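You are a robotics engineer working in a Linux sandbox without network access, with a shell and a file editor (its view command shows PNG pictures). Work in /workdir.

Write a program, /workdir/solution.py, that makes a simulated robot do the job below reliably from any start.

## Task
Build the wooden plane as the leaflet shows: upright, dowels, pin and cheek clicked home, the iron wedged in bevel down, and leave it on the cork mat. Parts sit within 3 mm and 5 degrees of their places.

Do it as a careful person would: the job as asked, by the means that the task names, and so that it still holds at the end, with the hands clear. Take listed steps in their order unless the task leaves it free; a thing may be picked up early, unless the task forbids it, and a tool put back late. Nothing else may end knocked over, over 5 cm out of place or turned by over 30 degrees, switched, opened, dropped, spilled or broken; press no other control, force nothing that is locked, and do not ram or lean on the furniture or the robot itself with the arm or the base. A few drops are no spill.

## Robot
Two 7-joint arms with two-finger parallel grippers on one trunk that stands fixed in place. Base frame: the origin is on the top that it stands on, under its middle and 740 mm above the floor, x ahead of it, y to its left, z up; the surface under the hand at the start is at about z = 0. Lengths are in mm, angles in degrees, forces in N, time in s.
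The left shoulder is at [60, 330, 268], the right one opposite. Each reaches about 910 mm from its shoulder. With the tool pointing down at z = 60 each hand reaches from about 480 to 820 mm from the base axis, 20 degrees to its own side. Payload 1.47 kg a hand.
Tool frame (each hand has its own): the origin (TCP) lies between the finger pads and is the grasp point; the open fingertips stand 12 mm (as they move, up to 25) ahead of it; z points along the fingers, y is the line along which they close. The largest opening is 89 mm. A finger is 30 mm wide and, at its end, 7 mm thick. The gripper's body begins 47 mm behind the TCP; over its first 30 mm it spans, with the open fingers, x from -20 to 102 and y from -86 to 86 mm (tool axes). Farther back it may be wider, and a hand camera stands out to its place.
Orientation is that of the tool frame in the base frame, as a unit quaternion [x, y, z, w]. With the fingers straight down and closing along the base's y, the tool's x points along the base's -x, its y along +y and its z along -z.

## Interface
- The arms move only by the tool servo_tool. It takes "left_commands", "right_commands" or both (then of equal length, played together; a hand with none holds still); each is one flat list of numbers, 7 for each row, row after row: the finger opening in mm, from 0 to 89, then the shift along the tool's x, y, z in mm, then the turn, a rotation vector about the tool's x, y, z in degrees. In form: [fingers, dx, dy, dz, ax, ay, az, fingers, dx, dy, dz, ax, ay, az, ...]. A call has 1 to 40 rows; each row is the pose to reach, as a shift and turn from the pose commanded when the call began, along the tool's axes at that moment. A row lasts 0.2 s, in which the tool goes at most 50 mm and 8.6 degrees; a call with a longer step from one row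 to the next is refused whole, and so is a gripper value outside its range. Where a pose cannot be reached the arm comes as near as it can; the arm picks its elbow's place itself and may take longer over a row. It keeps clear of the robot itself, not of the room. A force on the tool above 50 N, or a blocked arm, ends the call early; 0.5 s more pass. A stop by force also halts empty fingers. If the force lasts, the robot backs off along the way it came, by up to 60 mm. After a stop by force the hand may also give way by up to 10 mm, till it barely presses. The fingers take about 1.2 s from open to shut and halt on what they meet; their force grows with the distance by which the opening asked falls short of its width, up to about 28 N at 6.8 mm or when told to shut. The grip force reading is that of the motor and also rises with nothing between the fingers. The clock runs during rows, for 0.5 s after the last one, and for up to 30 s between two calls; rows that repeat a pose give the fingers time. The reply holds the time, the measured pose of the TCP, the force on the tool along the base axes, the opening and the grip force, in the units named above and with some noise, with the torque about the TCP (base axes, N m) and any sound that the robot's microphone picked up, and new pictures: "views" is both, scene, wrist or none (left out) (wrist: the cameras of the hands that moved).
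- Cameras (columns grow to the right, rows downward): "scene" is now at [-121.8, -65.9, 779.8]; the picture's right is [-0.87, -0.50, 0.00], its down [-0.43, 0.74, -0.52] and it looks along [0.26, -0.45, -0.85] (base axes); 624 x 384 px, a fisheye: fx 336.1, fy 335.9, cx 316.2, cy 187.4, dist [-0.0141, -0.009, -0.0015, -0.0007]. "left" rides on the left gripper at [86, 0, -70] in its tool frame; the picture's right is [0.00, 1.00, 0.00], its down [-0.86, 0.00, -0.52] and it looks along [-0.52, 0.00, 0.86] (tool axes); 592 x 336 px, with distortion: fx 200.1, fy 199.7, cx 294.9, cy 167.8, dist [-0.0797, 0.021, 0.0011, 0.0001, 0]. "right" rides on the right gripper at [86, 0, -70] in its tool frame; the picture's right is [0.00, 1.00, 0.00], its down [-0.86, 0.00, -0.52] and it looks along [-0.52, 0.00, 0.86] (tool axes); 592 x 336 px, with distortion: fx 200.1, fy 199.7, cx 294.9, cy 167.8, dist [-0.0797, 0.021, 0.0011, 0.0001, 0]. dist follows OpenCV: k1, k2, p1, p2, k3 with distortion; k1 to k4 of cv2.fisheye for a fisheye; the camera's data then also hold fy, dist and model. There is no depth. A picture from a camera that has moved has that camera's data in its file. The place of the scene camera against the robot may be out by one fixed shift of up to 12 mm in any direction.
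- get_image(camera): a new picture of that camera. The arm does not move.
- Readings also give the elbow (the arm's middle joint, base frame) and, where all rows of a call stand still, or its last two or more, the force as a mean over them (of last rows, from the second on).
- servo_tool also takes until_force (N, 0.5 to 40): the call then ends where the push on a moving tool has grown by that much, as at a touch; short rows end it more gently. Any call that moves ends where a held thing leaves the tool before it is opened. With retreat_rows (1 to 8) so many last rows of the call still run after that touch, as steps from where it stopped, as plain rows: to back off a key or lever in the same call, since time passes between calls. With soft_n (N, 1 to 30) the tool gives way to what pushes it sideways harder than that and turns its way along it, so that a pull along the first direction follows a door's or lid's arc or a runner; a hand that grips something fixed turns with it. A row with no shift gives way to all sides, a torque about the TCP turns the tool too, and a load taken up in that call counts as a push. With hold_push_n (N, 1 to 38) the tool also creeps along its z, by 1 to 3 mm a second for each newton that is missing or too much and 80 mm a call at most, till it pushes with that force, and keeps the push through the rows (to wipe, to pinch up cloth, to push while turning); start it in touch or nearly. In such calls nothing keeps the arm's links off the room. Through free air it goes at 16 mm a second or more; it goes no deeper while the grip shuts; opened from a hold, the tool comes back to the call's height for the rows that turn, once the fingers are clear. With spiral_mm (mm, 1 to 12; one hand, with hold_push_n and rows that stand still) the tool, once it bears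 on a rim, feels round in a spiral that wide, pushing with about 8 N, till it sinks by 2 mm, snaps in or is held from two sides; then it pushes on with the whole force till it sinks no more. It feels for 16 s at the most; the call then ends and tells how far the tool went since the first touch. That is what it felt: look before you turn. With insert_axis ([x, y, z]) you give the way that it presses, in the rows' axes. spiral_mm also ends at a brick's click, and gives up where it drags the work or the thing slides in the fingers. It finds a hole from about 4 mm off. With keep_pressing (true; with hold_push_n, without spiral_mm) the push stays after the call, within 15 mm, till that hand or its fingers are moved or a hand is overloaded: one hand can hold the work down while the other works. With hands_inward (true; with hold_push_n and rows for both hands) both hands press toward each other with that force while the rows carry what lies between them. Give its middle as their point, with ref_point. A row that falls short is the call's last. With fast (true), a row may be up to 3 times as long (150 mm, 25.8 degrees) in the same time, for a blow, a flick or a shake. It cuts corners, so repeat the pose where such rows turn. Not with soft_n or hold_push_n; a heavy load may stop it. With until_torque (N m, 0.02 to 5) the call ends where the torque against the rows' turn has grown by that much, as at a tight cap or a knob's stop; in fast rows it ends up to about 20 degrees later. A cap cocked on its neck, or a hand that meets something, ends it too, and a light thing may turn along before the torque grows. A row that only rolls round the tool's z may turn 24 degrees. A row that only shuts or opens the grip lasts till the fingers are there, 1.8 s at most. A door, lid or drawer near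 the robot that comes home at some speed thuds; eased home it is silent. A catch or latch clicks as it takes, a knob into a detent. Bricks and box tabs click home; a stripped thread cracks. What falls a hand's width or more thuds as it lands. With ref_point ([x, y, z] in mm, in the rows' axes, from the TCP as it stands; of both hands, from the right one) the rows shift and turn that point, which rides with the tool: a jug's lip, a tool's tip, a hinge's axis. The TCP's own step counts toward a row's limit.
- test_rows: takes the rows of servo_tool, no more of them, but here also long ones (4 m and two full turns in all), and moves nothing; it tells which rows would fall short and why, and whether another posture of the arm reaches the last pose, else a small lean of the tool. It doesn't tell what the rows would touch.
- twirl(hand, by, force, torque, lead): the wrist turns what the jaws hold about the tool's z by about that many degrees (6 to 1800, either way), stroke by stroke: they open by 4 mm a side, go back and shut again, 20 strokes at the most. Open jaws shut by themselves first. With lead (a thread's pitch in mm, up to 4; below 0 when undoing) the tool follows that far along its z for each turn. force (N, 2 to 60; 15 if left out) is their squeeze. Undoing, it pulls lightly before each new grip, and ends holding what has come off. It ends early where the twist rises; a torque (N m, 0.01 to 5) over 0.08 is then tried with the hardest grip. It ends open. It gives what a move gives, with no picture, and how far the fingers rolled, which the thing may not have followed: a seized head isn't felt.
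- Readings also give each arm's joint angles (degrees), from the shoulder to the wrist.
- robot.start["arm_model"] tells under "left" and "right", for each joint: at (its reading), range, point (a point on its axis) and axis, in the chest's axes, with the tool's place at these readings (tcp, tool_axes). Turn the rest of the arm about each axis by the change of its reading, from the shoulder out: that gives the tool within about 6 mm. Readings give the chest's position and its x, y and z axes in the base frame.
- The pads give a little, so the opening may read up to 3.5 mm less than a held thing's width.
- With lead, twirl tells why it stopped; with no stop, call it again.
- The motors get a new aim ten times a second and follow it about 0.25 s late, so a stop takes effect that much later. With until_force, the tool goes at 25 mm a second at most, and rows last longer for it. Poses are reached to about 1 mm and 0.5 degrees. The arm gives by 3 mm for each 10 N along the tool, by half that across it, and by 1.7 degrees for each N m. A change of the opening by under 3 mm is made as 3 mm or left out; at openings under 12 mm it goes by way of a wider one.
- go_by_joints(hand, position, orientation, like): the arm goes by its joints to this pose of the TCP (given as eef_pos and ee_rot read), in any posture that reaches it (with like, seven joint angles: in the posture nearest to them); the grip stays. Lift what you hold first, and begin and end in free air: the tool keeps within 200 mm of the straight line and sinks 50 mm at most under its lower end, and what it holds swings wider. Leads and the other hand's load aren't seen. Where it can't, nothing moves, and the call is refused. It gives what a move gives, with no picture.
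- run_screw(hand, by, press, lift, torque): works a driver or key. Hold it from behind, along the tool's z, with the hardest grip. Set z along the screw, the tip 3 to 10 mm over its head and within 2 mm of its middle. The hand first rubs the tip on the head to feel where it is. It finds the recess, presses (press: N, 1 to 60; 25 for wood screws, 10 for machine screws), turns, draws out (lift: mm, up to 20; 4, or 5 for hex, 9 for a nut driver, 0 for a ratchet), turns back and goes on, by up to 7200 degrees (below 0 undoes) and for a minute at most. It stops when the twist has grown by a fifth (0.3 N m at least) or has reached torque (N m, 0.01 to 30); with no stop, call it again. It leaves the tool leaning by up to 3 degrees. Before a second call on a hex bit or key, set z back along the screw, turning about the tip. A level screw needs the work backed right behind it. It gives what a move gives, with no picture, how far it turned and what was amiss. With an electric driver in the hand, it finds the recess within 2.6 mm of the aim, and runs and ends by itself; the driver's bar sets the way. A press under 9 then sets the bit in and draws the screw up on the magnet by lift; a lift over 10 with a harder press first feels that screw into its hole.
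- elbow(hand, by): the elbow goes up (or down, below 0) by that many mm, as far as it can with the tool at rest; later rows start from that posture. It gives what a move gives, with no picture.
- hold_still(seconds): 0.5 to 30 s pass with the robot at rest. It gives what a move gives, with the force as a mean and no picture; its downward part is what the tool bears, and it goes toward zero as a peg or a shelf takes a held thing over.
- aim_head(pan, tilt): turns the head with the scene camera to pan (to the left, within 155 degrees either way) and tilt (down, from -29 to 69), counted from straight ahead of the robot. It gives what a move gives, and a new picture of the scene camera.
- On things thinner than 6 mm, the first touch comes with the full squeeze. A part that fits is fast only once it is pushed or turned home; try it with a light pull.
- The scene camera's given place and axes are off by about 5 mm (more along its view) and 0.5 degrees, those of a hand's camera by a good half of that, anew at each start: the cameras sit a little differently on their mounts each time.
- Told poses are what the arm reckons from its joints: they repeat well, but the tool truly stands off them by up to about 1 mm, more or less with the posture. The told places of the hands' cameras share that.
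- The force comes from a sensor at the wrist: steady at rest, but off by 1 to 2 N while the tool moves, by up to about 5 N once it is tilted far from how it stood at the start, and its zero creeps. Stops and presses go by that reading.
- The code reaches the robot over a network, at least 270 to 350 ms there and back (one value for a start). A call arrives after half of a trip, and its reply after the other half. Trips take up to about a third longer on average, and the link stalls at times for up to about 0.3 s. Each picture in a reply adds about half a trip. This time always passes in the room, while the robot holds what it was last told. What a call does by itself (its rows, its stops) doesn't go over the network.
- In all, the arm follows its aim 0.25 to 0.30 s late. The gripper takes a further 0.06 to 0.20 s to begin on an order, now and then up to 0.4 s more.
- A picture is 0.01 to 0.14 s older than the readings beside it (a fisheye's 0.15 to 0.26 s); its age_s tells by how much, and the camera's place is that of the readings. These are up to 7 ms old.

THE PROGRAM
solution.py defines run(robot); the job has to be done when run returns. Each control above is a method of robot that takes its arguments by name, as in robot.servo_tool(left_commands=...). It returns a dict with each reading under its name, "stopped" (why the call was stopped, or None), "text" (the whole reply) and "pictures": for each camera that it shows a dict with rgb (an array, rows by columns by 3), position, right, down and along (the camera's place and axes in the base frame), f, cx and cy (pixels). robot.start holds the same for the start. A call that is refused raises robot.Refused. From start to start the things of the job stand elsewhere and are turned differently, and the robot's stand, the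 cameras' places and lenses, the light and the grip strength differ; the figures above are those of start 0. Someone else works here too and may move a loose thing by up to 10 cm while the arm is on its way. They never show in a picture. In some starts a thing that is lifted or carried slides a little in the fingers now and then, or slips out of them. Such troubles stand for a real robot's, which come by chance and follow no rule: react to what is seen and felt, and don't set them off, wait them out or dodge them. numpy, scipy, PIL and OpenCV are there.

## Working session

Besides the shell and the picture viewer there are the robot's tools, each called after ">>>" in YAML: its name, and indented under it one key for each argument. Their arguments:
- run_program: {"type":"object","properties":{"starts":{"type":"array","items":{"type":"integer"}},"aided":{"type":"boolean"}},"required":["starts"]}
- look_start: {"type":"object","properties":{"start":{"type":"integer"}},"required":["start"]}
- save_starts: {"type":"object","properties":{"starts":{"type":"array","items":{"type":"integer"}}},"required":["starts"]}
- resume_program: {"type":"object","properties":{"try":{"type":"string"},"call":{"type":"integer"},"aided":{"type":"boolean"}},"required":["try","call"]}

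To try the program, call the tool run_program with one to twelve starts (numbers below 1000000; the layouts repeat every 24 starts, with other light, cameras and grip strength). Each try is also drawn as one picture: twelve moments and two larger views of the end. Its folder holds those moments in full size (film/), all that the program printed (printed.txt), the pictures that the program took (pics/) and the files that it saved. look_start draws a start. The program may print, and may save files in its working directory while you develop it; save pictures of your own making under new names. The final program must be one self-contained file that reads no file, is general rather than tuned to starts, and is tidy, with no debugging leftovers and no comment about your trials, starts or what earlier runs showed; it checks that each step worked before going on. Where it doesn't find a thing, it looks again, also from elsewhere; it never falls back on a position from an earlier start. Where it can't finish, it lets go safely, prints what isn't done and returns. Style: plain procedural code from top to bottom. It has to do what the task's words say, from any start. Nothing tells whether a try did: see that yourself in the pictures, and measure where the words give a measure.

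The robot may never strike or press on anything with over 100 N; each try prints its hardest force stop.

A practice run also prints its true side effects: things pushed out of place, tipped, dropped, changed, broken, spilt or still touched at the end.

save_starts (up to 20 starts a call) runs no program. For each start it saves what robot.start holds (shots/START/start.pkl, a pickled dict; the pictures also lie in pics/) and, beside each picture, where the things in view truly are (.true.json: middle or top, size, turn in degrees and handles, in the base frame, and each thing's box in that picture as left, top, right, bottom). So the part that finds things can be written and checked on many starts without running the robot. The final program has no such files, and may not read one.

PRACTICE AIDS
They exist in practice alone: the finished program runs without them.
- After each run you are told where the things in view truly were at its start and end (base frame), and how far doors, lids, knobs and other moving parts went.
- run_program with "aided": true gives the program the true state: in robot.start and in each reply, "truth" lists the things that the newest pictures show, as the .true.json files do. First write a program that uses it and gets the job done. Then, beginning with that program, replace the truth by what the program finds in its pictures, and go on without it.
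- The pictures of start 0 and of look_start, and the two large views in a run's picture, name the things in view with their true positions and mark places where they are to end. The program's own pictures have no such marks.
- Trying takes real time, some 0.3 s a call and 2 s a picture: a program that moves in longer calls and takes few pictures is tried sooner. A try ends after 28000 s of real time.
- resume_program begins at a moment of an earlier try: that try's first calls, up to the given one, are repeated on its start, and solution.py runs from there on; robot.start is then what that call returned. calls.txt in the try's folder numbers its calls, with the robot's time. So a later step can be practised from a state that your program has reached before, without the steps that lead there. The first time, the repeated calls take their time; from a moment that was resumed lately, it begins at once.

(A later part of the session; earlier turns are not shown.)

```bash
cd /workdir && ls && ls src dev && cat dev/build.sh dev/final.sh && cp -r src src_v8 && wc -l src/*
```

```text
dev
lay.py
pics
runs
shots
solution.py
src
src_old
src_v2
src_v3
src_v4_pre
src_v5
src_v6
src_v7
start0
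dev:
bodyerr.py
bodyfit.py
build.sh
cam.py
ev.py
ev.sh
final.sh
hook.py
inject.py
irons.py
kin.py
lg.py
lib0.py
mont.py
off.py
pm.py
res.sh
rods.py
shares.py
slides.py
sum.py
upr.py
wedges.py

src:
10_base.py
20_cam.py
30_holes.py
40_outline.py
50_find.py
55_rod.py
57_loose.py
60_steps.py
90_run.py
#!/bin/bash
# build.sh [state.pkl] [extra.py]
cd /workdir
cat src/[0-9]*.py dev/hook.py > solution.py
if [ -n "$1" ] && [ "$1" != "-" ]; then python -c "import zlib,base64;print('BLOB='+repr(base64.b64encode(zlib.compress(open('$1','rb').read())).decode()))" >> solution.py; fi
if [ -n "$2" ]; then cat $2 >> solution.py; fi
python -c "import ast;ast.parse(open('/workdir/solution.py').read())"
#!/bin/bash
cd /workdir
cat src/[0-9]*.py | grep -v -E '^\s*(log\(|look\(\); watch\(\)|watch(_all)?\(\))' > solution.py
python -c "import ast;ast.parse(open('/workdir/solution.py').read())"
grep -n -E 'log\(|watch|truth' solution.py | grep -v np.log
wc -l solution.py
  364 src/10_base.py
   97 src/20_cam.py
   93 src/30_holes.py
  104 src/40_outline.py
  225 src/50_find.py
  121 src/55_rod.py
   73 src/57_loose.py
  519 src/60_steps.py
   38 src/90_run.py
 1634 total
```

```bash
cd /workdir && dev/final.sh && sed -n 1,480p solution.py
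```

```text
1616 solution.py
"""Builds the wooden plane with the right arm and its hand camera.

Lengths are in mm, angles in degrees, forces in N; poses are 4 x 4 matrices.
A wooden part's frame has x toward the toe, y up from the sole and z across the plane,
from the cherry cheek toward the walnut one, with z = 0 on the face that the part lies on.
The frames of the iron and the wedge lie in the middle of their undersides, with x toward the thin end.
The upright body's frame lies in the middle of its sole, with x toward the toe and z up.
"""
import itertools

import cv2
import numpy as np
from scipy.optimize import least_squares, minimize
from scipy.spatial import ConvexHull
from scipy.spatial.transform import Rotation

COLUMN = np.array([60.0, -330.0])
SHOULDER = np.array([60.0, -330.0, 268.0])
WRIST = np.array([0.0, 0.0, -247.0])
CAMERA = np.array([86.0, 0.0, -70.0])
MAST = [((-50, -28, 0), (76, 28, 120)), ((-40, -25, 120), (35, 25, 400))]
WALL_Y = -730.0
LEAFLET_HALF, LEAFLET_DEPTH, LEAFLET_HEIGHT = 210.0, 96.5, 265.0
MAT_TOP, REST_TOP, ROD = 4.0, 16.0, 55.0
HOLES = np.array([[76, 30], [54, 14], [-26, 16], [-72, 24], [6.9, 35]], float)
SLOTS = [68, 34, -34, -68, 0]
HEEL_END = [(-67, 52), (-87, 44), (-95, 24), (-95, 0)]
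TOE_END = [(95, 0), (95, 30), (89, 45), (73, 52)]
WOOD = {
    "cherry": {"outline": HEEL_END + TOE_END, "thick": 9, "seat": 0, "holes": [0, 1, 2, 3, 4]},
    "heel": {"outline": HEEL_END + [(20, 0), (-32, 52)], "thick": 40, "seat": 9, "holes": [2, 3]},
    "toe": {"outline": TOE_END + [(51, 52), (28, 3), (28, 0)], "thick": 40, "seat": 9, "holes": [0, 1]},
    "walnut": {"outline": HEEL_END + TOE_END, "thick": 9, "seat": 49, "holes": [0, 1, 2, 3, 4]},
}
# ln(red / green) and ln(green / blue), counted from those of the blue table.
TINTS = {"cherry": (0.62, 0.58), "walnut": (0.445, 0.38), "heel": (0.40, 0.49), "toe": (0.40, 0.49),
         "block": (0.305, 0.465), "dowel": (0.265, 0.355), "iron": (0.18, 0.17), "leaflet": (0.18, 0.17),
         "cork": (0.46, 0.66)}

state = {}


class Setback(Exception):
    """What spoilt one try at a step."""


# ---------------------------------------------------------------- geometry

def shift(x, y, z):
    pose = np.eye(4)
    pose[:3, 3] = x, y, z
    return pose


def turn(x=0.0, y=0.0, z=0.0):
    """The turn by this rotation vector."""
    pose = np.eye(4)
    pose[:3, :3] = cv2.Rodrigues(np.radians(np.array([x, y, z], float)))[0]
    return pose


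def flat(x, y, z, yaw):
    return shift(x, y, z) @ turn(z=yaw)


def down(yaw=0.0, lean=0.0):
    """Fingers down with the camera looking toward yaw; a positive lean tips them that way."""
    return turn(z=yaw) @ turn(y=180.0 - lean)


def polar(bearing, radius, height, yaw=0.0, lean=0.0):
    """A tool pose counted from the arm's column; at yaw 0 the camera looks toward the column."""
    return flat(*COLUMN, height, bearing) @ shift(radius, 0, 0) @ down(180 + yaw, lean)


def inverse(pose):
    return np.linalg.inv(pose)


def apply(pose, points):
    return np.asarray(points, float) @ pose[:3, :3].T + pose[:3, 3]


def rotation_vector(pose):
    return Rotation.from_matrix(pose[:3, :3]).as_rotvec(degrees=True)


def yaw_of(pose):
    return float(np.degrees(np.arctan2(pose[1, 0], pose[0, 0])))


def wrap(angle):
    return (angle + 180.0) % 360.0 - 180.0


def apart(first, second):
    """The distance and the angle between two poses."""
    return (float(np.linalg.norm(first[:3, 3] - second[:3, 3])),
            float(np.linalg.norm(rotation_vector(inverse(first) @ second))))


def raised(pose, height):
    return shift(0, 0, height) @ pose


def unit(vector):
    return np.asarray(vector, float) / np.linalg.norm(vector)


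def prism(outline, low, high):
    return np.array([(x, y, z) for z in (low, high) for x, y in outline], float)


def rectangle(half_x, half_y):
    return [(-half_x, -half_y), (half_x, -half_y), (half_x, half_y), (-half_x, half_y)]


def ring(radius, count):
    angles = np.linspace(0, 2 * np.pi, count, endpoint=False)
    return radius * np.c_[np.cos(angles), np.sin(angles)]


def tip_ahead(width):
    """How far the fingertips stand ahead of the TCP at this opening."""
    return float(np.sqrt(55.0 ** 2 - (width / 2 - 9.0) ** 2) - 30.5)


# ---------------------------------------------------------------- the arm's model

def joint_chain(angles):
    """The tool's pose, and a point and the axis of each joint, at these joint angles."""
    model = state["model"]
    carried, points, axes = shift(*state["chest"]), [], []
    for point, axis, reading, angle in zip(model["point"], model["axis"], model["at"], angles):
        point, axis = np.array(point), unit(axis)
        points.append(apply(carried, point))
        axes.append(carried[:3, :3] @ axis)
        carried = carried @ shift(*point) @ turn(*(axis * (angle - reading))) @ shift(*-point)
    tool = shift(*model["tcp"])
    tool[:3, :3] = Rotation.from_matrix(np.array(model["tool_axes"]).T).as_matrix()
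    return carried @ tool, np.array(points), np.array(axes)


def solve_joints(pose, swivel):
    """Joint angles for a pose with the third joint at swivel, or None."""
    wrist = apply(pose, WRIST)[:2] - COLUMN
    angles = np.array([np.degrees(np.arctan2(wrist[1], wrist[0])), -20, 0, 145, 0, 55, 0], float)
    tool, _, axes = joint_chain(angles)
    angles[6] = rotation_vector(pose @ inverse(tool)) @ axes[6]
    for _ in range(80):
        angles[2] += np.clip(swivel - angles[2], -6, 6)
        tool, points, axes = joint_chain(angles)
        error = np.r_[pose[:3, 3] - tool[:3, 3], 200 * np.radians(rotation_vector(pose @ inverse(tool)))]
        if np.linalg.norm(error) < 0.2 and abs(angles[2] - swivel) < 1e-6:
            return np.r_[wrap(angles[:3]), angles[3], wrap(angles[4:])]
        jacobian = np.vstack([np.cross(axes, tool[:3, 3] - points).T, 200 * axes.T])
        jacobian[:, 2] = 0
        step = np.degrees(jacobian.T @ np.linalg.solve(jacobian @ jacobian.T + 25 * np.eye(6), error))
        angles += step * min(1.0, 15 / (np.abs(step).max() + 1e-9))
    return None


def posture_for(poses):
    """The strain of the posture that stays farthest off the joints' ends at these poses, and its first angles."""
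    low = np.array([-165, -70, -165, 20, -120, 12, -155])
    high = np.array([165, 70, 165, 174, 120, 150, 155])
    best, least = None, np.inf
    for swivel in (0, 35, -35, 70, -70):
        strain, solutions = 0.04 * abs(swivel), []
        for pose in poses:
            angles = solve_joints(pose, swivel) if strain < least else None
            if angles is None:
                strain = np.inf
                break
            over = np.maximum(low - angles, 0) + np.maximum(angles - high, 0)
            strain += over @ [1, 0.2, 1, 1, 0.2, 0.2, 0.5] + 0.003 * abs(angles[6]) + 5 * max(angles[3] - 180, 0)
            solutions.append(angles)
        if strain < least:
            best, least = solutions[0], strain
    return least, best


def hand_corners(opening):
    """Points in the tool's frame that span the fingers, the camera and the wrist."""
    finger, knuckle = opening / 2 + 8, opening / 2 + 42
    corners = [(x, y, z) for x in (-18, 18) for y, z in ((finger, tip_ahead(opening)), (knuckle, -47), (knuckle, -77))]
    corners += [(x, 33, z) for x in (-33, 33) for z in (-150, -295)]
    corners += [(102, 25, -47), (105, 25, -100), (47, 0, -295), (-47, 0, -295)]
    return np.array([(x, side * y, z) for x, y, z in corners for side in (-1, 1)])


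def room_at(points):
    """How far each of the points stays from the wall, the column, the mast and the leaflet."""
    room = np.minimum(points[:, 1] - WALL_Y, np.linalg.norm(points[:, :2] - COLUMN, axis=1) - 45)
    for low, high in MAST:
        room = np.minimum(room, np.maximum(np.subtract(low, points), np.subtract(points, high)).max(1))
    if "leaflet" in state["at"]:
        x, y, z = apply(inverse(state["at"]["leaflet"]), points).T
        room = np.minimum(room, np.max([z * LEAFLET_DEPTH / LEAFLET_HEIGHT - y, np.abs(x) - LEAFLET_HALF,
                                        z - LEAFLET_HEIGHT], axis=0))
    return room


def awkwardness(pose, opening):
    """How near a tool pose brings the arm to its joints' ends, to its own column and to the room."""
    off_column = np.linalg.norm(apply(pose, hand_corners(89))[:, :2] - COLUMN, axis=1).min()
    return (posture_for([pose])[0] + 2 * max(10 - room_at(apply(pose, hand_corners(opening))).min(), 0)
            + 2 * max(72 - off_column, 0))


def grip_costs(grips, places, opening):
    """For each grip, a tool pose in a part's frame, how awkward it is with the part at these places."""
    return np.array([0.3 * rank + sum(awkwardness(place @ grip, opening) for place in places)
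                     for rank, grip in enumerate(grips)])


def between(start, end, step=30.0, step_turn=6.0):
    """Evenly spaced poses on the straight way from start to end."""
    distance, angle = apart(start, end)
    count = int(max(1, np.ceil(distance / step), np.ceil(angle / step_turn)))
    change = inverse(start) @ end
    return [start @ shift(*(change[:3, 3] * k / count)) @ turn(*(rotation_vector(change) * k / count))
            for k in range(1, count + 1)]


def curve(start, end, lift, outward, level):
    """Poses on a curve round the arm's column; its middle is lifted, bowed outward and levelled as told."""
    ends = []
    for pose in (start, end):
        x, y = pose[:2, 3] - COLUMN
        bearing, yaw = np.degrees(np.arctan2(y, x)), np.degrees(np.arctan2(-pose[0, 1], pose[1, 1]))
        tilt = rotation_vector(inverse(down(yaw)) @ pose)
        ends.append(np.array([bearing, np.hypot(x, y), pose[2, 3], wrap(yaw - bearing - 180), *tilt]))
    ends[0][3] = wrap(ends[0][3] + state["roll"]) - state["roll"]
    poses = []
    for along in np.linspace(0, 1, 25):
        bearing, radius, height, yaw, *tilt = ends[0] + (ends[1] - ends[0]) * along
        bow = min(1.0, 1.3 * np.sin(np.pi * along))
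        poses.append(polar(bearing, radius + outward * bow, height + lift * bow, yaw)
                     @ turn(*(np.array(tilt) * (1 - level * bow))))
    return poses


def way(start, end):
    """Rows from one hover to another that keep the hand and its load clear, and the arm from folding up."""
    corners = np.vstack([hand_corners(state["opening"])] + ([state["held"]["corners"]] if state["held"] else []))

    def trouble(bows):
        cost = 0.1 * bows[0] + 0.1 * abs(bows[1]) + 5 * bows[2]
        for pose in curve(start, end, *bows):
            points = apply(pose, corners)
            cost += 3 * max(15 - room_at(points).min(), 0) + max(state["clear height"] - points[:, 2].min(), 0)
            cost += max(230 - np.linalg.norm(apply(pose, WRIST) - SHOULDER), 0)
        return cost

    poses = [start]
    for pose in curve(start, end, *min(itertools.product((0, 40, 90), (0, -30, 30), (0, 1)), key=trouble)):
        distance, angle = apart(poses[-1], pose)
        if distance > 15 or angle > 3:
            poses += between(poses[-1], pose, 40, 8)
    return poses[1:] + between(poses[-1], end)


# ---------------------------------------------------------------- moving

def measured(reply, hand="right"):
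    pose = shift(*reply[hand + "_eef_pos"])
    pose[:3, :3] = Rotation.from_quat(reply[hand + "_ee_rot"]).as_matrix()
    return pose


def take_in(reply):
    state["tool"] = state["aim"] = measured(reply)
    state["left"] = measured(reply, "left")
    state["width"], state["force"] = reply["right_width"], np.array(reply["right_wrist_force"])
    state["roll"] = reply["right_joint angles"][6]
    state["heard"] += str(reply.get("heard") or "")
    return reply


def rows_for(poses, start, opening):
    rows = []
    for pose in poses:
        change = inverse(start) @ pose
        rows += [opening, *change[:3, 3], *rotation_vector(change)]
    return [float(value) for value in rows]


def follow(poses, rest=1, **options):
    """Plays the poses as rows, repeats the last one rest times, and tells why it stopped early, if it did."""
    poses = list(poses) + [poses[-1]] * rest
    while True:
        start, part, poses = state["aim"], poses[:40], poses[40:]
        rows = rows_for(part, start, state["opening"])
        stopped = take_in(state["robot"].servo_tool(right_commands=rows, **options))["stopped"] or ""
        if "row's line" in stopped:
            line = [pose for a, b in zip([start] + part, part) for pose in between(a, b, 0.25)]
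            state["aim"] = min(line, key=lambda pose: np.linalg.norm(pose[:3, 3] - state["tool"][:3, 3]))
        elif not stopped:
            state["aim"] = part[-1]
        if state["held"] and ("left the tool" in stopped or state["width"] < state["held"]["width"] - 4):
            state["let go"], state["held"] = state["tool"], None
            raise Setback("the part slipped out of the fingers")
        if stopped or not poses:
            return stopped


def glide(poses):
    """Follows poses through free air and tells whether the last one was reached."""
    for _ in range(2):
        stopped = follow(poses)
        distance, angle = apart(poses[-1], state["tool"])
        if not stopped and distance < 2 and angle < 2:
            return True
        state["aim"] = state["tool"]
        if stopped or distance > 15:
            break
        poses = between(state["aim"], poses[-1])
    return False


def move(pose, step=30.0):
    if not glide(between(state["aim"], pose, step)):
        raise Setback("the hand was kept from a pose")


def feel(pose, force, step=3.0):
    """Goes straight toward a pose and tells whether the push grew by force on the way."""
    return bool(follow(between(state["aim"], pose, step, step), rest=2, until_force=force))


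def set_fingers(opening):
    state["opening"] = opening
    follow([state["aim"]], rest=2)


def reach_of(*poses):
    """Whether the arm reaches the poses "now", only "in another posture", or "not at all"."""
    text = state["robot"].test_rows(right_commands=rows_for(poses, state["aim"], state["opening"]))["text"]
    return "now" if "fall short" not in text else "not at all" if "no clear posture" in text else "in another posture"


def take_posture(pose, *later):
    """Goes by the joints to a pose, in a posture that suits the later poses too; tells whether it got there."""
    like = posture_for([pose, *later])[1]
    if like is not None:
        try:
            take_in(state["robot"].go_by_joints(
                hand="right", position=[float(v) for v in pose[:3, 3]],
                orientation=[float(v) for v in Rotation.from_matrix(pose[:3, :3]).as_quat()],
                like=[float(v) for v in like]))
        except state["robot"].Refused:
            pass
    return apart(pose, state["tool"])[0] < 60 and glide(between(state["aim"], pose))


def travel(pose, *later):
    """Goes from one hover to another; tells whether it got there with the later poses in reach."""
    if glide(way(state["aim"], pose)):
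        reach = reach_of(*later) if later else "now"
        if reach != "in another posture":
            return reach == "now"
    return take_posture(pose, *later) and (not later or reach_of(*later) == "now")


# ---------------------------------------------------------------- the hand camera

def look():
    """A new picture of the hand camera, taken at rest."""
    told = state["robot"].get_image(camera="right")["pictures"]["right"]
    pose = shift(*told["position"])
    pose[:3, :3] = np.array([told["right"], told["down"], told["along"]], float).T
    return develop({"rgb": np.asarray(told["rgb"], np.float32), "told": pose, "tool": state["tool"],
                    "lens": np.array([told["f"], told["fy"], told["cx"], told["cy"]], float),
                    "dist": np.array(told["dist"], float), "width": state["width"]})


def develop(picture):
    """Adds the tint of each pixel, and a mask of the pixels that the hand itself does not cover."""
    logs = np.log(cv2.GaussianBlur(picture["rgb"], (0, 0), 0.7) + 4)
    tint = np.dstack([logs[..., 0] - logs[..., 1], logs[..., 1] - logs[..., 2]])
    if "blue" not in state:
        bluest = np.median(tint[tint.sum(-1) < np.percentile(tint.sum(-1), 15)], 0)
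        state["blue"] = np.median(tint[np.linalg.norm(tint - bluest, axis=-1) < 0.1], 0)
    picture["tint"] = tint - state["blue"]
    picture["clear"] = np.pad(np.ones(np.array(tint.shape[:2]) - 4, np.float32), 2)
    picture["clear"][int(project(picture, apply(picture["tool"], [38, 0, -52]))[1]) - 2:] = 0
    half, tip = picture["width"] / 2, tip_ahead(picture["width"])
    profiles = [[(half - 1, tip + 1), (half + 8, tip + 1), (half - 1, tip - 45), (half + 16, tip - 45)],
                [(half - 1, tip - 40), (half + 22, tip - 36), (min(half, 20) - 1, -52), (half + 36, -52)]]
    for profile, side in itertools.product(profiles, (-1, 1)):
        picture = masked(picture, apply(picture["tool"], [(x, side * y, z) for x in (-17, 18) for y, z in profile]))
    return picture


def masked(picture, corners):
    """The picture with a convex solid taken out of its clear pixels."""
    hull = cv2.convexHull(project(picture, corners).astype(np.int32))
    clear = cv2.fillConvexPoly(picture["clear"].copy(), hull, 0)
    return {**picture, "clear": cv2.polylines(clear, [hull], True, 0, 4)}


def camera_pose(picture, mount=None):
    mount = state["mount"] if mount is None else mount
    return picture["told"] @ shift(*mount[:3]) @ turn(*mount[3:])


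def project(picture, points, mount=None):
    """The pixels of points in the base frame; those outside the lens' field land far off."""
    local = apply(inverse(camera_pose(picture, mount)), points)
    depth = np.maximum(local[..., 2], 1e-3)
    x, y = np.clip(local[..., 0] / depth, -3, 3), np.clip(local[..., 1] / depth, -3, 3)
    k1, k2, p1, p2, k3 = picture["dist"]
    r2 = x * x + y * y
    radial = 1 + k1 * r2 + k2 * r2 ** 2 + k3 * r2 ** 3
    fx, fy, cx, cy = picture["lens"]
    return np.stack([fx * (x * radial + 2 * p1 * x * y + p2 * (r2 + 2 * x * x)) + cx,
                     fy * (y * radial + p1 * (r2 + 2 * y * y) + 2 * p2 * x * y) + cy], -1)


def sample(image, pixels):
    """The image's values at pixels of any shape; 0 outside of it."""
    pixels = np.asarray(pixels, np.float32)
    grid = pixels.reshape(-1, pixels.shape[-2], 2)
    values = cv2.remap(image, grid[..., 0], grid[..., 1], cv2.INTER_LINEAR)
    return values.reshape(pixels.shape[:-1] + image.shape[2:])


def plane_grid(pose, half_x, half_y, step):
    """Points of a regular grid in the x-y plane of a pose, with y along the rows."""
    x, y = np.meshgrid(np.arange(-half_x, half_x + 1e-6, step), np.arange(-half_y, half_y + 1e-6, step))
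    return apply(pose, np.stack([x, y, np.zeros_like(x)], -1))


def likeness(picture, name):
    """For each pixel, from 0 to 1, how much its tint is that of the named thing."""
    if name == "wedge":
        return np.clip((picture["tint"][..., 0] - 0.85) / 0.15, 0, 1).astype(np.float32)
    if name == "pin":
        return np.clip((picture["tint"] @ [-1, 1] - 0.28) / 0.12, 0, 1).astype(np.float32)
    if name in ("body", "upright"):
        return np.max([likeness(picture, part) for part in ("cherry", "heel", "walnut")], axis=0)
    tint = np.array(TINTS[name], np.float32)
    spread = 0.05 + 0.09 * np.linalg.norm(tint)
    return np.exp(-(np.linalg.norm(picture["tint"] - tint, axis=-1) / spread) ** 4 / 2).astype(np.float32)


def share(picture, name, points):
    """How much of the points is in view, and how much of that has the named thing's tint."""
    pixels = project(picture, points)
    clear = sample(picture["clear"], pixels)
    return float(clear.mean()), float((sample(likeness(picture, name), pixels) * clear).sum() / (clear.sum() + 1e-6))


def inner_points(outline, height, inset=3.0):
    """Points spread over the inside of an outline."""
    outline = np.array(outline, np.float32)
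    (x0, y0), (x1, y1) = outline.min(0), outline.max(0)
    return np.array([(x, y, height) for x in np.arange(x0, x1, 3.0) for y in np.arange(y0, y1, 3.0)
                     if cv2.pointPolygonTest(outline, (float(x), float(y)), True) >= inset])


# ---------------------------------------------------------------- parts with holes

def hole_centre(picture, pose, radius):
    """The middle of a dark hole near the origin of pose, in that pose's x-y plane, or None."""
    red = np.ascontiguousarray(picture["rgb"][..., 0])
    pixel = np.linalg.norm(pose[:3, 3] - picture["told"][:3, 3]) / picture["lens"][0]
    rim = radius + 1.2 + 1.2 * pixel
    local = plane_grid(np.eye(4), rim + 2, rim + 2, 0.4)
    distance = np.linalg.norm(local, axis=-1)
    for _ in range(6):
        patch = sample(red, project(picture, apply(pose, local)))
        ring = patch[(distance > rim) & (distance < rim + 2)]
        light, dark = np.median(ring), np.percentile(patch[distance < radius], 15)
        if dark > 0.6 * light - 2:
            return None
        weight = np.clip((0.75 * light + 0.25 * dark - patch) / (0.5 * (light - dark)), 0, 1) * (distance < rim)
        miss = (local * weight[..., None]).sum((0, 1)) / weight.sum()
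        pose = pose @ shift(*miss)
```

```bash
cd /workdir && sed -n 481,1000p solution.py
```

```text
    seen = np.sqrt(weight.sum() * 0.16 / np.pi)
    if abs(seen - radius) > 0.9 + 0.3 * pixel or np.percentile(ring, 4) < 0.55 * light or np.linalg.norm(miss) > 0.2:
        return None
    return pose[:3, 3]


def holes_at(picture, height, near, reach):
    """All holes in wood that the picture shows at this height, within reach of near."""
    grid = plane_grid(shift(near[0], near[1], height), reach, reach, 1.0)
    view = sample(picture["rgb"], project(picture, grid))
    red = cv2.GaussianBlur(view[..., 0], (0, 0), 1.0)
    distance = np.hypot(*np.mgrid[-9:10, -9:10])
    ring = cv2.erode(red, ((distance > 7.4) & (distance < 8.6)).astype(np.uint8))
    darkness = (cv2.GaussianBlur(red, (0, 0), 1.5) + 2) / (ring + 1e-3)
    warm = cv2.blur(view[..., 0], (17, 17)) > 1.15 * cv2.blur(view[..., 2], (17, 17))
    lowest = (darkness == cv2.erode(darkness, np.ones((9, 9), np.uint8))) & (darkness < 0.75) & warm
    holes = []
    for point in grid[lowest]:
        centre = hole_centre(picture, shift(*point), 4.5)
        if centre is not None and all(np.linalg.norm(centre - other) > 4 for other in holes):
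            holes.append(centre)
    return np.array(holes).reshape(-1, 3)


def align(model, seen, height):
    """The flat pose that best lays the model's points on the seen ones."""
    model, seen = model[:, 0] + 1j * model[:, 1], seen[:, 0] + 1j * seen[:, 1]
    spin = np.vdot(model - model.mean(), seen - seen.mean())
    origin = seen.mean() - model.mean() * spin / abs(spin)
    return flat(origin.real, origin.imag, height, np.degrees(np.angle(spin)))


def hole_patterns(holes, pattern, slack):
    """Flat poses that lay the pattern on the holes, each with its (pattern index, hole) pairs."""
    found = {}
    for (i, j), (a, b) in itertools.product(itertools.combinations(range(len(pattern)), 2),
                                            itertools.permutations(range(len(holes)), 2)):
        if abs(np.linalg.norm(pattern[i] - pattern[j]) - np.linalg.norm(holes[a] - holes[b])) > 2 * slack:
            continue
        pose = align(pattern[[i, j]], holes[[a, b]], 0)
        gaps = np.linalg.norm(apply(pose, np.c_[pattern, np.zeros(len(pattern))])[:, None, :2] - holes[:, :2], axis=-1)
        pairs = tuple((k, int(gaps[k].argmin())) for k in range(len(pattern)) if gaps[k].min() < 1.5 * slack)
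        if len(pairs) >= 2:
            found[pairs] = align(pattern[[k for k, _ in pairs]], holes[[h for _, h in pairs]], 0)
    return [(pose, [(k, holes[h]) for k, h in pairs]) for pairs, pose in found.items()]


def find_wood(picture, name, near, reach, foot, slack=1.2):
    """A wooden part lying at height foot: its pose and the holes seen of it, or None."""
    part = WOOD[name]
    holes = holes_at(picture, foot + part["thick"], near, reach)
    face = inner_points(part["outline"], part["thick"])
    best, best_score = None, 0.0
    for pose, pairs in hole_patterns(holes, HOLES[part["holes"]], slack):
        if len(pairs) >= min(3, len(part["holes"])):
            in_view, alike = share(picture, name, apply(raised(pose, foot), face))
            score = alike + 0.05 * len(pairs)
            if in_view > 0.5 and alike > (0.3 if len(pairs) > 3 else 0.6) and score > best_score:
                best, best_score = (raised(pose, foot), pairs), score
    return best


def fit_mount(sightings, pose):
    """Fits the camera's mount to the cherry cheek's holes as (picture, hole, pixel); gives the miss in pixels."""
    def misses(values):
        part = flat(values[6], values[7], pose[2, 3], values[8])
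        gaps = [project(picture, apply(part, [*HOLES[hole], 9]), values[:6]) - pixel
                for picture, hole, pixel in sightings]
        return np.r_[np.concatenate(gaps), 0.2 * values[:6] / [4, 4, 4, 0.4, 0.4, 0.4]]

    fit = least_squares(misses, np.r_[state["mount"], pose[:2, 3], yaw_of(pose)], loss="soft_l1", f_scale=0.4)
    state["mount"] = fit.x[:6]
    return float(np.sqrt(np.mean(fit.fun[:-6] ** 2)))


# ---------------------------------------------------------------- things by their outlines

def silhouette(picture, corners, pose):
    """Points along the outline that a convex solid shows, and their outward directions in the picture."""
    local = apply(inverse(camera_pose(picture)) @ pose, corners)
    rays = local[:, :2] / np.maximum(local[:, 2:], 1.0)
    hull = corners[cv2.convexHull(rays.astype(np.float32), returnPoints=False)[:, 0]]
    points, ahead = [], []
    for start, end in zip(hull, np.roll(hull, -1, 0)):
        count = int(np.ceil(np.linalg.norm(end - start) / 2.5))
        points += [start + (end - start) * (k + 0.5) / count for k in range(count)]
        ahead += [unit(end - start)] * count
    points = np.array(points)
    along = project(picture, apply(pose, points + ahead)) - project(picture, apply(pose, points))
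    along /= np.linalg.norm(along, axis=1, keepdims=True) + 1e-9
    return points, np.c_[along[:, 1], -along[:, 0]]


def hidden(points, eye, corners):
    """Which of the points a convex solid hides from the eye."""
    planes = ConvexHull(corners).equations
    slope = (points - eye) @ planes[:, :3].T + 1e-9
    crossing = -(planes[:, :3] @ eye + planes[:, 3] + 0.3) / slope
    return np.where(slope < 0, crossing, 0).max(1) < np.where(slope > 0, crossing, 1).min(1).clip(max=1)


def edges_near(picture, alike, pixels, normals, reach):
    """Where along each normal the thing's tint ends, in pixels, whether it clearly does, and whether it is in view."""
    steps = np.arange(-reach - 4, reach + 4.1, 0.5)
    lines = pixels[:, None] + steps[:, None] * normals[:, None]
    tint, colour = sample(alike, lines), sample(picture["rgb"], lines)
    places = np.arange(8, len(steps) - 8)
    fall = tint[:, places[:, None] - [3, 4, 5, 6]].mean(2) - tint[:, places[:, None] + [3, 4, 5, 6]].mean(2)
    best = places[(fall - 0.01 * np.abs(steps[places])).argmax(1)]
    rows, window = np.arange(len(pixels))[:, None], best[:, None] + np.arange(-4, 5)
    slope = np.square(colour[rows, window + 1] - colour[rows, window - 1]).sum(2) ** 2 + 1e-6
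    clear = sample(picture["clear"], lines)[rows, window].min(1) > 0.9
    return (slope * steps[window]).sum(1) / slope.sum(1), clear & (fall.max(1) > 0.5), clear


def edges_seen(picture, alike, solids, pose, reach):
    """Rows of (point on the solids' outline, its normal in the picture, the edge's place along that), and how many could be seen."""
    found, in_view, eye = [], 0, apply(inverse(pose), picture["told"][:3, 3])
    for name, corners in solids:
        points, normals = silhouette(picture, corners, pose)
        shown = ~np.any([hidden(points, eye, other) for _, other in solids], axis=0)
        pixels = project(picture, apply(pose, points))
        offsets, good, clear = edges_near(picture, alike[name], pixels, normals, reach)
        found.append(np.c_[points, normals, (pixels * normals).sum(1) + offsets][good & shown])
        in_view += np.sum(clear & shown)
    return np.vstack(found), in_view


def fit_outline(pictures, solids, pose, tilting=False):
    """Moves a pose till its solids, as (name, corners), lie on what is seen; also gives the share that fits."""
    def moved(values):
        return pose @ (shift(*values[:3]) @ turn(*values[3:]) if tilting else flat(*values[:2], 0, values[2]))

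    def misses(values):
        gaps = [(project(picture, apply(moved(values), rows[:, :3])) * rows[:, 3:5]).sum(1) - rows[:, 5]
                for picture, rows in zip(pictures, found)]
        return np.r_[np.concatenate(gaps), 0.05 * values]

    count = 6 if tilting else 3
    alikes = [{name: likeness(picture, name) for name, _ in solids} for picture in pictures]
    for reach in (7, 4, 2, 2):
        found, in_view = zip(*(edges_seen(picture, alike, solids, pose, reach) for picture, alike in zip(pictures, alikes)))
        if sum(map(len, found)) < 10:
            return pose, 0.0
        fit = least_squares(misses, np.zeros(count), loss="cauchy", f_scale=reach / 4)
        pose = moved(fit.x)
    return pose, float(np.sum(np.abs(fit.fun[:-count]) < 1) / sum(in_view))


def middle_of(outline):
    return np.r_[(np.min(outline, 0) + np.max(outline, 0)) / 2, 0.0]


def places_for(picture, name, outline, height, near, reach, count=2):
    """The flat poses, at height 0, in which an outline at that height best covers its tint, as (score, pose)."""
    step, middle = 3.0, middle_of(outline)
    outline = np.c_[outline, np.zeros(len(outline))] - middle
    size = int(np.linalg.norm(outline, axis=1).max() / step) + 4
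    grid = plane_grid(shift(near[0], near[1], height), reach + size * step, reach + size * step, step)
    pixels = project(picture, grid)
    view = sample(picture["clear"], pixels) * (2 * sample(likeness(picture, name), pixels) - 1)
    yaws, scores = np.arange(-180, 180, 4.0), []
    for yaw in yaws:
        inside = np.zeros((2 * size + 1, 2 * size + 1), np.uint8)
        corners = apply(turn(z=yaw), outline)[:, :2] / step + size
        cv2.fillConvexPoly(inside, np.round(corners * 16).astype(np.int32), 1, shift=4)
        rim = cv2.dilate(inside, np.ones((7, 7), np.uint8)) - inside
        scores.append(cv2.matchTemplate(view, (inside / inside.sum() - 0.5 * rim / rim.sum()).astype(np.float32),
                                        cv2.TM_CCORR))
    scores, places = np.array(scores), []
    for _ in range(count):
        k, row, column = np.unravel_index(scores.argmax(), scores.shape)
        if scores[k, row, column] > 0.3:
            places.append((float(scores[k, row, column]),
                           flat(*grid[row + size, column + size, :2], 0, yaws[k]) @ shift(*-middle)))
        scores[np.abs(wrap(yaws - yaws[k])) < 25, max(row - 8, 0):row + 9, max(column - 8, 0):column + 9] = -1
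    return places


# ---------------------------------------------------------------- finding things

STAND = shift(0, 29, 0) @ turn(x=90)
BED = shift(20, 0, 0) @ turn(y=45)
MAT = prism(rectangle(128, 123), 0, MAT_TOP)
HALF_REST = [prism(rectangle(45, 35), -16, -12)] + [prism(rectangle(5, 35), -12, 0) + [x, 0, 0] for x in (-26, 26)]
BLADES = {
    "iron": np.array([(x, y, z) for y in (-19, 19) for x, z in ((-62, 0), (-62, 4), (55, 0), (62, 4))], float),
    "wedge": np.array([(x, y, z) for y in (-19, 19) for x, z in ((-45, 0), (-45, 19), (45, 0), (45, 2))], float),
}


def wood_solid(name, foot=0.0):
    return name, prism(WOOD[name]["outline"], foot, foot + WOOD[name]["thick"])


def shape_of(name):
    """A thing's solids, and the outline that it shows from above with that outline's height."""
    if name in WOOD:
        return [wood_solid(name)], WOOD[name]["outline"], WOOD[name]["thick"]
    if name == "block":
        return [(name, prism(rectangle(82, 22), 0, 24))], rectangle(82, 22), 24
    if name in BLADES:
        return [(name, BLADES[name])], rectangle(BLADES[name][:, 0].max(), 19), BLADES[name][:, 2].mean() * 2
    if name == "upright":
        return [(tint, apply(STAND, corners)) for tint, corners in state["built"]], rectangle(95, 29), 40
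    top = max(corners[:, 2].max() for tint, corners in state["built"] if tint in WOOD)
    return state["built"], WOOD["cherry"]["outline"], (9 + top) / 2


def laid(name, pose):
    """A pose brought to the height of what the thing lies on there: the blades' rest, the mat or the table."""
    middle = apply(inverse(state["at"]["mat"]) @ pose, middle_of(shape_of(name)[1]))
    foot = REST_TOP if pose[2, 3] > REST_TOP - 1 else MAT_TOP if np.abs(middle[:2]).max() < 125 else 0.0
    return raised(pose, foot - pose[2, 3])


def stamp_darkness(picture, pose):
    """How dark a line lies across the iron near its end at -x, where the butt bears the maker's name on top."""
    lines = sample(picture["rgb"], project(picture, plane_grid(pose @ shift(-51.5, 0, 4), 7, 13, 0.5))).mean((0, 2))
    return float(np.max(np.minimum(lines[:-16], lines[16:]) - lines[8:-8]) / (np.median(lines) + 1))


def on_holes(picture, pose, holes):
    """A pose shifted so that its empty holes, as points in its frame, lie on those that are seen."""
    places = [pose @ shift(*hole) for hole in holes]
    misses = [seen - place[:3, 3] for place in places if (seen := hole_centre(picture, place, 4.5)) is not None]
    return shift(*np.median(misses, 0)) @ pose if misses else pose


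def spot(picture, name, guess):
    """The exact pose of a thing that lies near a guess, or None."""
    solids, outline, top = shape_of(name)
    near = apply(guess, middle_of(outline))
    if state["held"]:
        picture = masked(picture, apply(picture["tool"], state["held"]["corners"]))
    if name in WOOD:
        found = find_wood(picture, name, near, 130, guess[2, 3])
        return found and found[0]
    starts = [guess] + [laid(name, raised(pose, foot)) for foot in ((REST_TOP, 0) if name in BLADES else [guess[2, 3]])
                        for _, pose in places_for(picture, name, outline, foot + top, near, 120)]
    shapes = [solids]
    # Edges in shade lose their tint, so that only the top face shows.
    if name == "block":
        shapes.append([(name, prism(outline, top - 0.5, top))])
    if name == "body" and "heel" in dict(solids):
        shapes = [[("cherry", prism(outline, 8.5, 9))] + solids[1:]]
    pose, fitting = max((fit_outline([picture], shape, start) for shape in shapes for start in starts), key=lambda fit: fit[1])
    if fitting < {"iron": 0.6, "wedge": 0.6, "upright": 0.27}.get(name, 0.35):
        return None
    other_way = pose @ turn(z=180)
    if name == "iron":
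        pose = max((pose, fit_outline([picture], solids, other_way)[0]), key=lambda way: stamp_darkness(picture, way))
        return pose if stamp_darkness(picture, pose) > 0.025 else None
    if name == "block":
        empty = [(slot, 0, 24) for number, slot in enumerate(SLOTS) if number not in state["in block"]]
        return on_holes(picture, other_way if apart(pose, guess)[1] > 90 else pose, empty)
    if name == "body":
        return on_holes(picture, pose, [(*hole, 9) for hole in HOLES[len(solids) - 1:]])
    return pose


def survey(bearings):
    """Takes pictures of the table from points round the arm's column."""
    state["survey"] = []
    for bearing in bearings:
        travel(polar(bearing, 250 if abs(bearing) > 30 else 210, 240, 0, -10))
        state["survey"].append(look())


def guesses_for(name):
    """The likeliest places of a thing in the survey's pictures."""
    _, outline, top = shape_of(name)
    places, guesses, foot = [], [], REST_TOP if name in BLADES else MAT_TOP / 2
    for picture in state["survey"]:
        places += places_for(picture, name, outline, foot + top, picture["tool"][:2, 3], 220)
    for _, pose in sorted(places, key=lambda place: -place[0]):
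        middle = apply(pose, [middle_of(outline)])
        is_new = all(np.linalg.norm(middle - apply(other, middle_of(outline))) > 40 for other in guesses)
        if is_new and room_at(middle)[0] > 15 and np.linalg.norm(middle[0, :2] - COLUMN) < 480:
            guesses.append(laid(name, raised(pose, foot)))
    return guesses[:3]


def places_of(name):
    """Where a thing was last seen, or else its likeliest places."""
    return [state["at"][name]] if name in state["at"] else guesses_for(name)


def behind_mast(tool, height):
    """Whether the mast hides the place of a grip from the camera that hovers over it."""
    low, high = MAST[0]
    around = np.c_[tool[:2, 3] + ring(30, 8), np.full(8, tool[2, 3])]
    return hidden(around, apply(raised(tool, height), CAMERA), np.array(list(itertools.product(*zip(low, high))))).any()


def hover_over(pose, grips, target, height):
    """Brings the hand over the easiest grip that the arm reaches, and gives that grip, or None."""
    places = [pose] if target is None else [pose, target]
    costs = grip_costs(grips, places, 68) if len(grips) != 1 else np.zeros(1)
    costs = costs + [30 * behind_mast(pose @ grip, height) for grip in grips]
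    for rank in np.argsort(costs)[:16]:
        grip, hover = grips[rank], raised(pose @ grips[rank], height)
        if (costs[rank] < 150 and room_at(apply(hover, hand_corners(state["opening"]))).min() > 3
                and all(reach_of(place @ grip) != "not at all" for place in places) and travel(hover, pose @ grip)):
            return grip
    return None


def search(name, grips, target, height):
    """Looks for a thing and hovers over it; gives its pose and a grip that also suits the target, or None."""
    state["opening"] = state["opening"] if state["held"] else 89
    guesses = places_of(name)
    for bearings in ((80, 45, 0, -45, -85), (-100, -65, -25, 25, 65), None):
        for guess in guesses:
            for _ in range(4):
                grip = hover_over(guess, grips, target, height)
                pose = None if grip is None else spot(look(), name, guess)
                if pose is None:
                    break
                distance, angle = apart(pose, guess)
                guess = state["at"][name] = laid(name, pose)
                if distance < 12 and angle < 8 and abs(guess[2, 3] - pose[2, 3]) < 0.1:
                    return pose, grip
        if bearings:
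            survey(bearings)
            guesses = guesses_for(name)
    return None


def drag(name):
    """Draws a wooden part that cannot be gripped where it lies toward easy reach, under the shut fingertips."""
    points = inner_points(WOOD[name]["outline"], WOOD[name]["thick"], 16)
    found = search(name, [pinch(*point, yaw, lean, 0) for point in points[[len(points) // 2, 0, -1]]
                          for lean in (0, -25, 25) for yaw in range(0, 360, 45)], None, 90)
    if found:
        tool = found[0] @ found[1]
        x, y = tool[:2, 3] - COLUMN
        bearing = np.clip(np.degrees(np.arctan2(y, x)), -90, 65)
        pull = (polar(bearing, 180 + 0.9 * abs(bearing), tool[2, 3]) - tool)[:3, 3]
        pull *= min(1.0, 70 / np.linalg.norm(pull))
        set_fingers(0)
        move(raised(tool, 15))
        if feel(raised(tool, -8), 6, 1):
            follow([state["aim"]] * 8 + between(state["aim"], shift(*pull) @ state["aim"], 4), hold_push_n=7)
        move(raised(state["tool"], 90))
        state["at"][name] = shift(*pull) @ found[0]
    return bool(found)


def locate(name, grips, target=None, height=100.0):
    """Finds a thing, hovers over it, and gives its pose and a grip that also suits the target."""
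    found = search(name, grips, target, height)
    if found is None and name in WOOD and drag(name):
        found = search(name, grips, target, height)
    if found is None:
        raise Setback(f"the {name} was not found within reach")
    return found


def find_surroundings():
    """Finds the leaflet's foot and the mat."""
    board = [(x, y + back, z) for x in (-LEAFLET_HALF, LEAFLET_HALF) for back in (0, 2)
             for y, z in ((0, 0), (LEAFLET_DEPTH, LEAFLET_HEIGHT))]
    for bearing in (0, 20, -20):
        travel(polar(bearing, 205, 270, 0, -15))
        picture = look()
        feet = places_for(picture, "leaflet", rectangle(LEAFLET_HALF, 5), 0, COLUMN + [320, 0], 180, 1)
        mats = places_for(picture, "cork", rectangle(125, 125), MAT_TOP, COLUMN + [105, 0], 120, 1)
        if feet and mats:
            foot, mat = feet[0][1], mats[0][1]
            foot = foot @ turn(z=0 if foot[0, 1] > 0 else 180) @ shift(0, -5, 0)
            state["at"]["leaflet"] = fit_outline([picture], [("leaflet", np.array(board))], foot)[0]
            mat = mat @ turn(z=-90 * round(yaw_of(mat) / 90))
            state["at"]["mat"] = fit_outline([picture], [("cork", MAT)], mat)[0]
            return
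    raise Setback("the leaflet and the mat were not found")


def calibrate():
    """Finds how the camera sits on its mount, from views of the cherry cheek's holes from five sides."""
    for _ in range(3):
        sightings, views, cheek = [], 0, None
        for x, y, z, yaw, lean in ((205, 0, 230, 180, 0), (200, -20, 110, -90, 0), (200, 70, 200, -90, 25),
                                   (200, -70, 200, 90, 25), (200, 20, 110, 90, 0)):
            travel(shift(COLUMN[0] + x, COLUMN[1] + y, z) @ down(yaw, lean))
            picture = look()
            found = find_wood(picture, "cherry", state["at"]["mat"][:2, 3], 220, MAT_TOP, 2.5)
            if found:
                cheek, views = found[0], views + 1
                sightings += [(picture, hole, project(picture, point)) for hole, point in found[1]]
        if views >= 3:
            miss = fit_mount(sightings, cheek)
            if miss < 0.45:
                state["at"]["cherry"] = cheek
                return
            state["mount"] = np.zeros(6)
    raise Setback("the cherry cheek was not seen well enough to check the camera on it")


# ---------------------------------------------------------------- a rod that has left the fingers

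def rod_solid(number):
    name, radius = ("pin", 5) if number == 4 else ("dowel", 4)
    return name, prism(ring(radius, 16), 0, ROD)


def placed_solids(apart_from=None):
    """The solids, in the base frame, of the body, the block with its rods, the rest and the parts that wait."""
    body, block = "upright" if "upright" in state["at"] else "body", state["at"]["block"]
    things = [(state["at"][body], shape_of(body)[0]), (block, shape_of("block")[0])]
    things += [(block @ shift(SLOTS[number], 0, 8), [rod_solid(number)]) for number in state["in block"]]
    others = {"heel", "toe", "walnut", *BLADES} - {apart_from, *dict(state["built"])}
    things += [(pose, shape_of(name)[0]) for name in sorted(others) for pose in places_of(name)[:1]]
    sites = [pose for name in BLADES for pose in ([state["sites"][name]] if name in state["sites"] else places_of(name)[:1])]
    things += [(pose, [("rest", corners) for corners in HALF_REST]) for pose in sites if pose[2, 3] > REST_TOP - 1]
    return [(name, apply(pose, corners)) for pose, solids in things for name, corners in solids]


def depth_in(corners, points):
    """How deep each of the points lies in a convex solid; below 0 outside of it."""
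    planes = ConvexHull(corners).equations
    return -(points @ planes[:, :3].T + planes[:, 3]).max(-1)


def streaks(picture, name):
    """For each pixel, how much it looks like part of a thin thing of the named tint."""
    narrow, wide = (cv2.morphologyEx(likeness(picture, name), cv2.MORPH_OPEN,
                                     cv2.getStructuringElement(cv2.MORPH_ELLIPSE, (size, size))) for size in (3, 19))
    return np.clip((narrow - wide) / (1 - 0.7 * wide), 0, 1)


def along_axis(middle, axis):
    """The pose of a rod with this middle and axis: its origin is at the lower end and its y is level."""
    axis = axis if axis[2] >= 0 else -axis
    return (flat(*middle, np.degrees(np.arctan2(axis[1], axis[0]))) @ turn(y=np.degrees(np.arccos(min(axis[2], 1.0))))
            @ shift(0, 0, -ROD / 2))


def rod_in(pictures, number, near):
    """The pose of a loose rod that pictures from several sides show round a point, or None."""
    if len(pictures) < 2:
        return None
    name, solids = rod_solid(number)[0], placed_solids()
    for corners in [corners for other, corners in solids if other == name]:
        pictures = [masked(picture, corners) for picture in pictures]
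    sharp = [streaks(picture, name) for picture in pictures]
    soft = [cv2.GaussianBlur(streak, (0, 0), 2.5) for streak in sharp]

    def seen(maps, points):
        """The maps' values at the points, and where they are in view."""
        pixels = [project(picture, points) for picture in pictures]
        return (np.array([sample(values, at) for values, at in zip(maps, pixels)]),
                np.array([sample(picture["clear"], at) > 0.9 for picture, at in zip(pictures, pixels)]))

    def agreed(points):
        values, clear = seen(sharp, points)
        return np.where(clear, values, 1).min(0) * (clear.sum(0) >= 2) * (points[..., 2] > 0)

    def score_of(middles, axis):
        """A standing rod's foot lies in shade, so less of it has to be seen."""
        return agreed(middles[:, None] + np.linspace(-26, 26, 14)[:, None] * axis).mean(1) * (1.35 if abs(axis[2]) > 0.99 else 1)

    space = np.vstack([plane_grid(shift(near[0], near[1], z), 140, 140, 2.5) for z in np.arange(4, 64, 4)])
    points = space[agreed(space) > 0.5]
    points = points[room_at(points) > np.where(points[:, 2] > 14, 10, 2)]
    points = points[np.all([depth_in(corners, points) < -2.5 for _, corners in solids], axis=0)]
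    points = points[::len(points) // 1500 + 1]
    if len(points) == 0:
        return None
    axes = np.array([(turn(z=yaw) @ turn(y=tilt))[:3, 2] for tilt in range(0, 91, 10)
                     for yaw in np.linspace(0, 360, int(36 * np.sin(np.radians(tilt))) + 1, endpoint=False)])
    scores = np.array([score_of(points, axis) for axis in axes])
    axis, point = np.unravel_index(scores.argmax(), scores.shape)
    line, wider = np.r_[points[point], 20 * axes[axis]], np.arange(-37.0, 38.0)[:, None]
    weights = seen(soft, line[:3] + wider * axes[axis])[1] * np.sign(ROD / 2 - np.abs(wider.T))
    line = minimize(lambda line: -np.sum(seen(soft, line[:3] + wider * unit(line[3:]))[0] * weights), line,
                    method="Nelder-Mead", options={"initial_simplex": line + np.vstack([np.zeros(6), 2 * np.eye(6)])}).x
    score = (scores.max() + score_of(line[None, :3], unit(line[3:]))[0]) / 2
    return along_axis(line[:3], unit(line[3:])) if score > 0.72 else None


def views_round(point, height):
    """Pictures of a point of the table from up to three sides."""
    x, y = point[:2] - COLUMN
    bearing, radius = np.degrees(np.arctan2(y, x)), np.clip(np.hypot(x, y), 190, 420)
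    views = [polar(bearing, radius, height, yaw, -10) for yaw in (-70, 0, 70)]
    return [look() for view in views if room_at(apply(view, hand_corners(89))).min() > 3 and travel(view)]


def seek(finder, which, middle, places, height):
    """Looks round each place in turn, then all over the table, till the finder gives a loose part's pose."""
    state["opening"] = 89
    for place in places + [polar(bearing, 260, 0) for bearing in (0, 35, -35, 70, -70, 100)]:
        pose = finder(views_round(place[:3, 3], height), which, place[:3, 3])
        if pose is not None:
            point = apply(pose, middle)
            far = np.linalg.norm((point - place[:3, 3])[:2]) > 80
            closer = finder(views_round(point, height), which, point) if far else None
            return pose if closer is None else closer
    return None


def tops_of_things(apart_from=None):
    """Points all over the tops of the things among which a part may have fallen."""
    solids = [corners for _, corners in placed_solids(apart_from)] + [apply(state["at"]["mat"], MAT)]
    return np.vstack([inner_points(cv2.convexHull(corners[:, :2].astype(np.float32))[:, 0], corners[:, 2].max(), 0)
                      for corners in solids])


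def free_of(tops, tools, opening, floor=25):
    """Those of the tool poses in which the hand meets neither these tops nor the table; its body stays above floor."""
    half, tip, corners = opening / 2, tip_ahead(opening), hand_corners(opening)
    body, finger = corners[corners[:, 2] < 0], [(half, tip), (half + 8, tip), (half, -47), (half + 25, -47)]
    hand = [body] + [[(x, side * y, z) for x in (-17, 17) for y, z in finger] for side in (-1, 1)]
    hand += [state["held"]["corners"]] if state["held"] else []
    return [tool for tool in tools if apply(tool, body)[:, 2].min() > floor and apply(tool, corners)[:, 2].min() > -3
            and all(depth_in(part, apply(inverse(raised(tool, 2.5)), tops)).max() < 0 for part in hand)]


# ---------------------------------------------------------------- a larger part that has left the fingers
```

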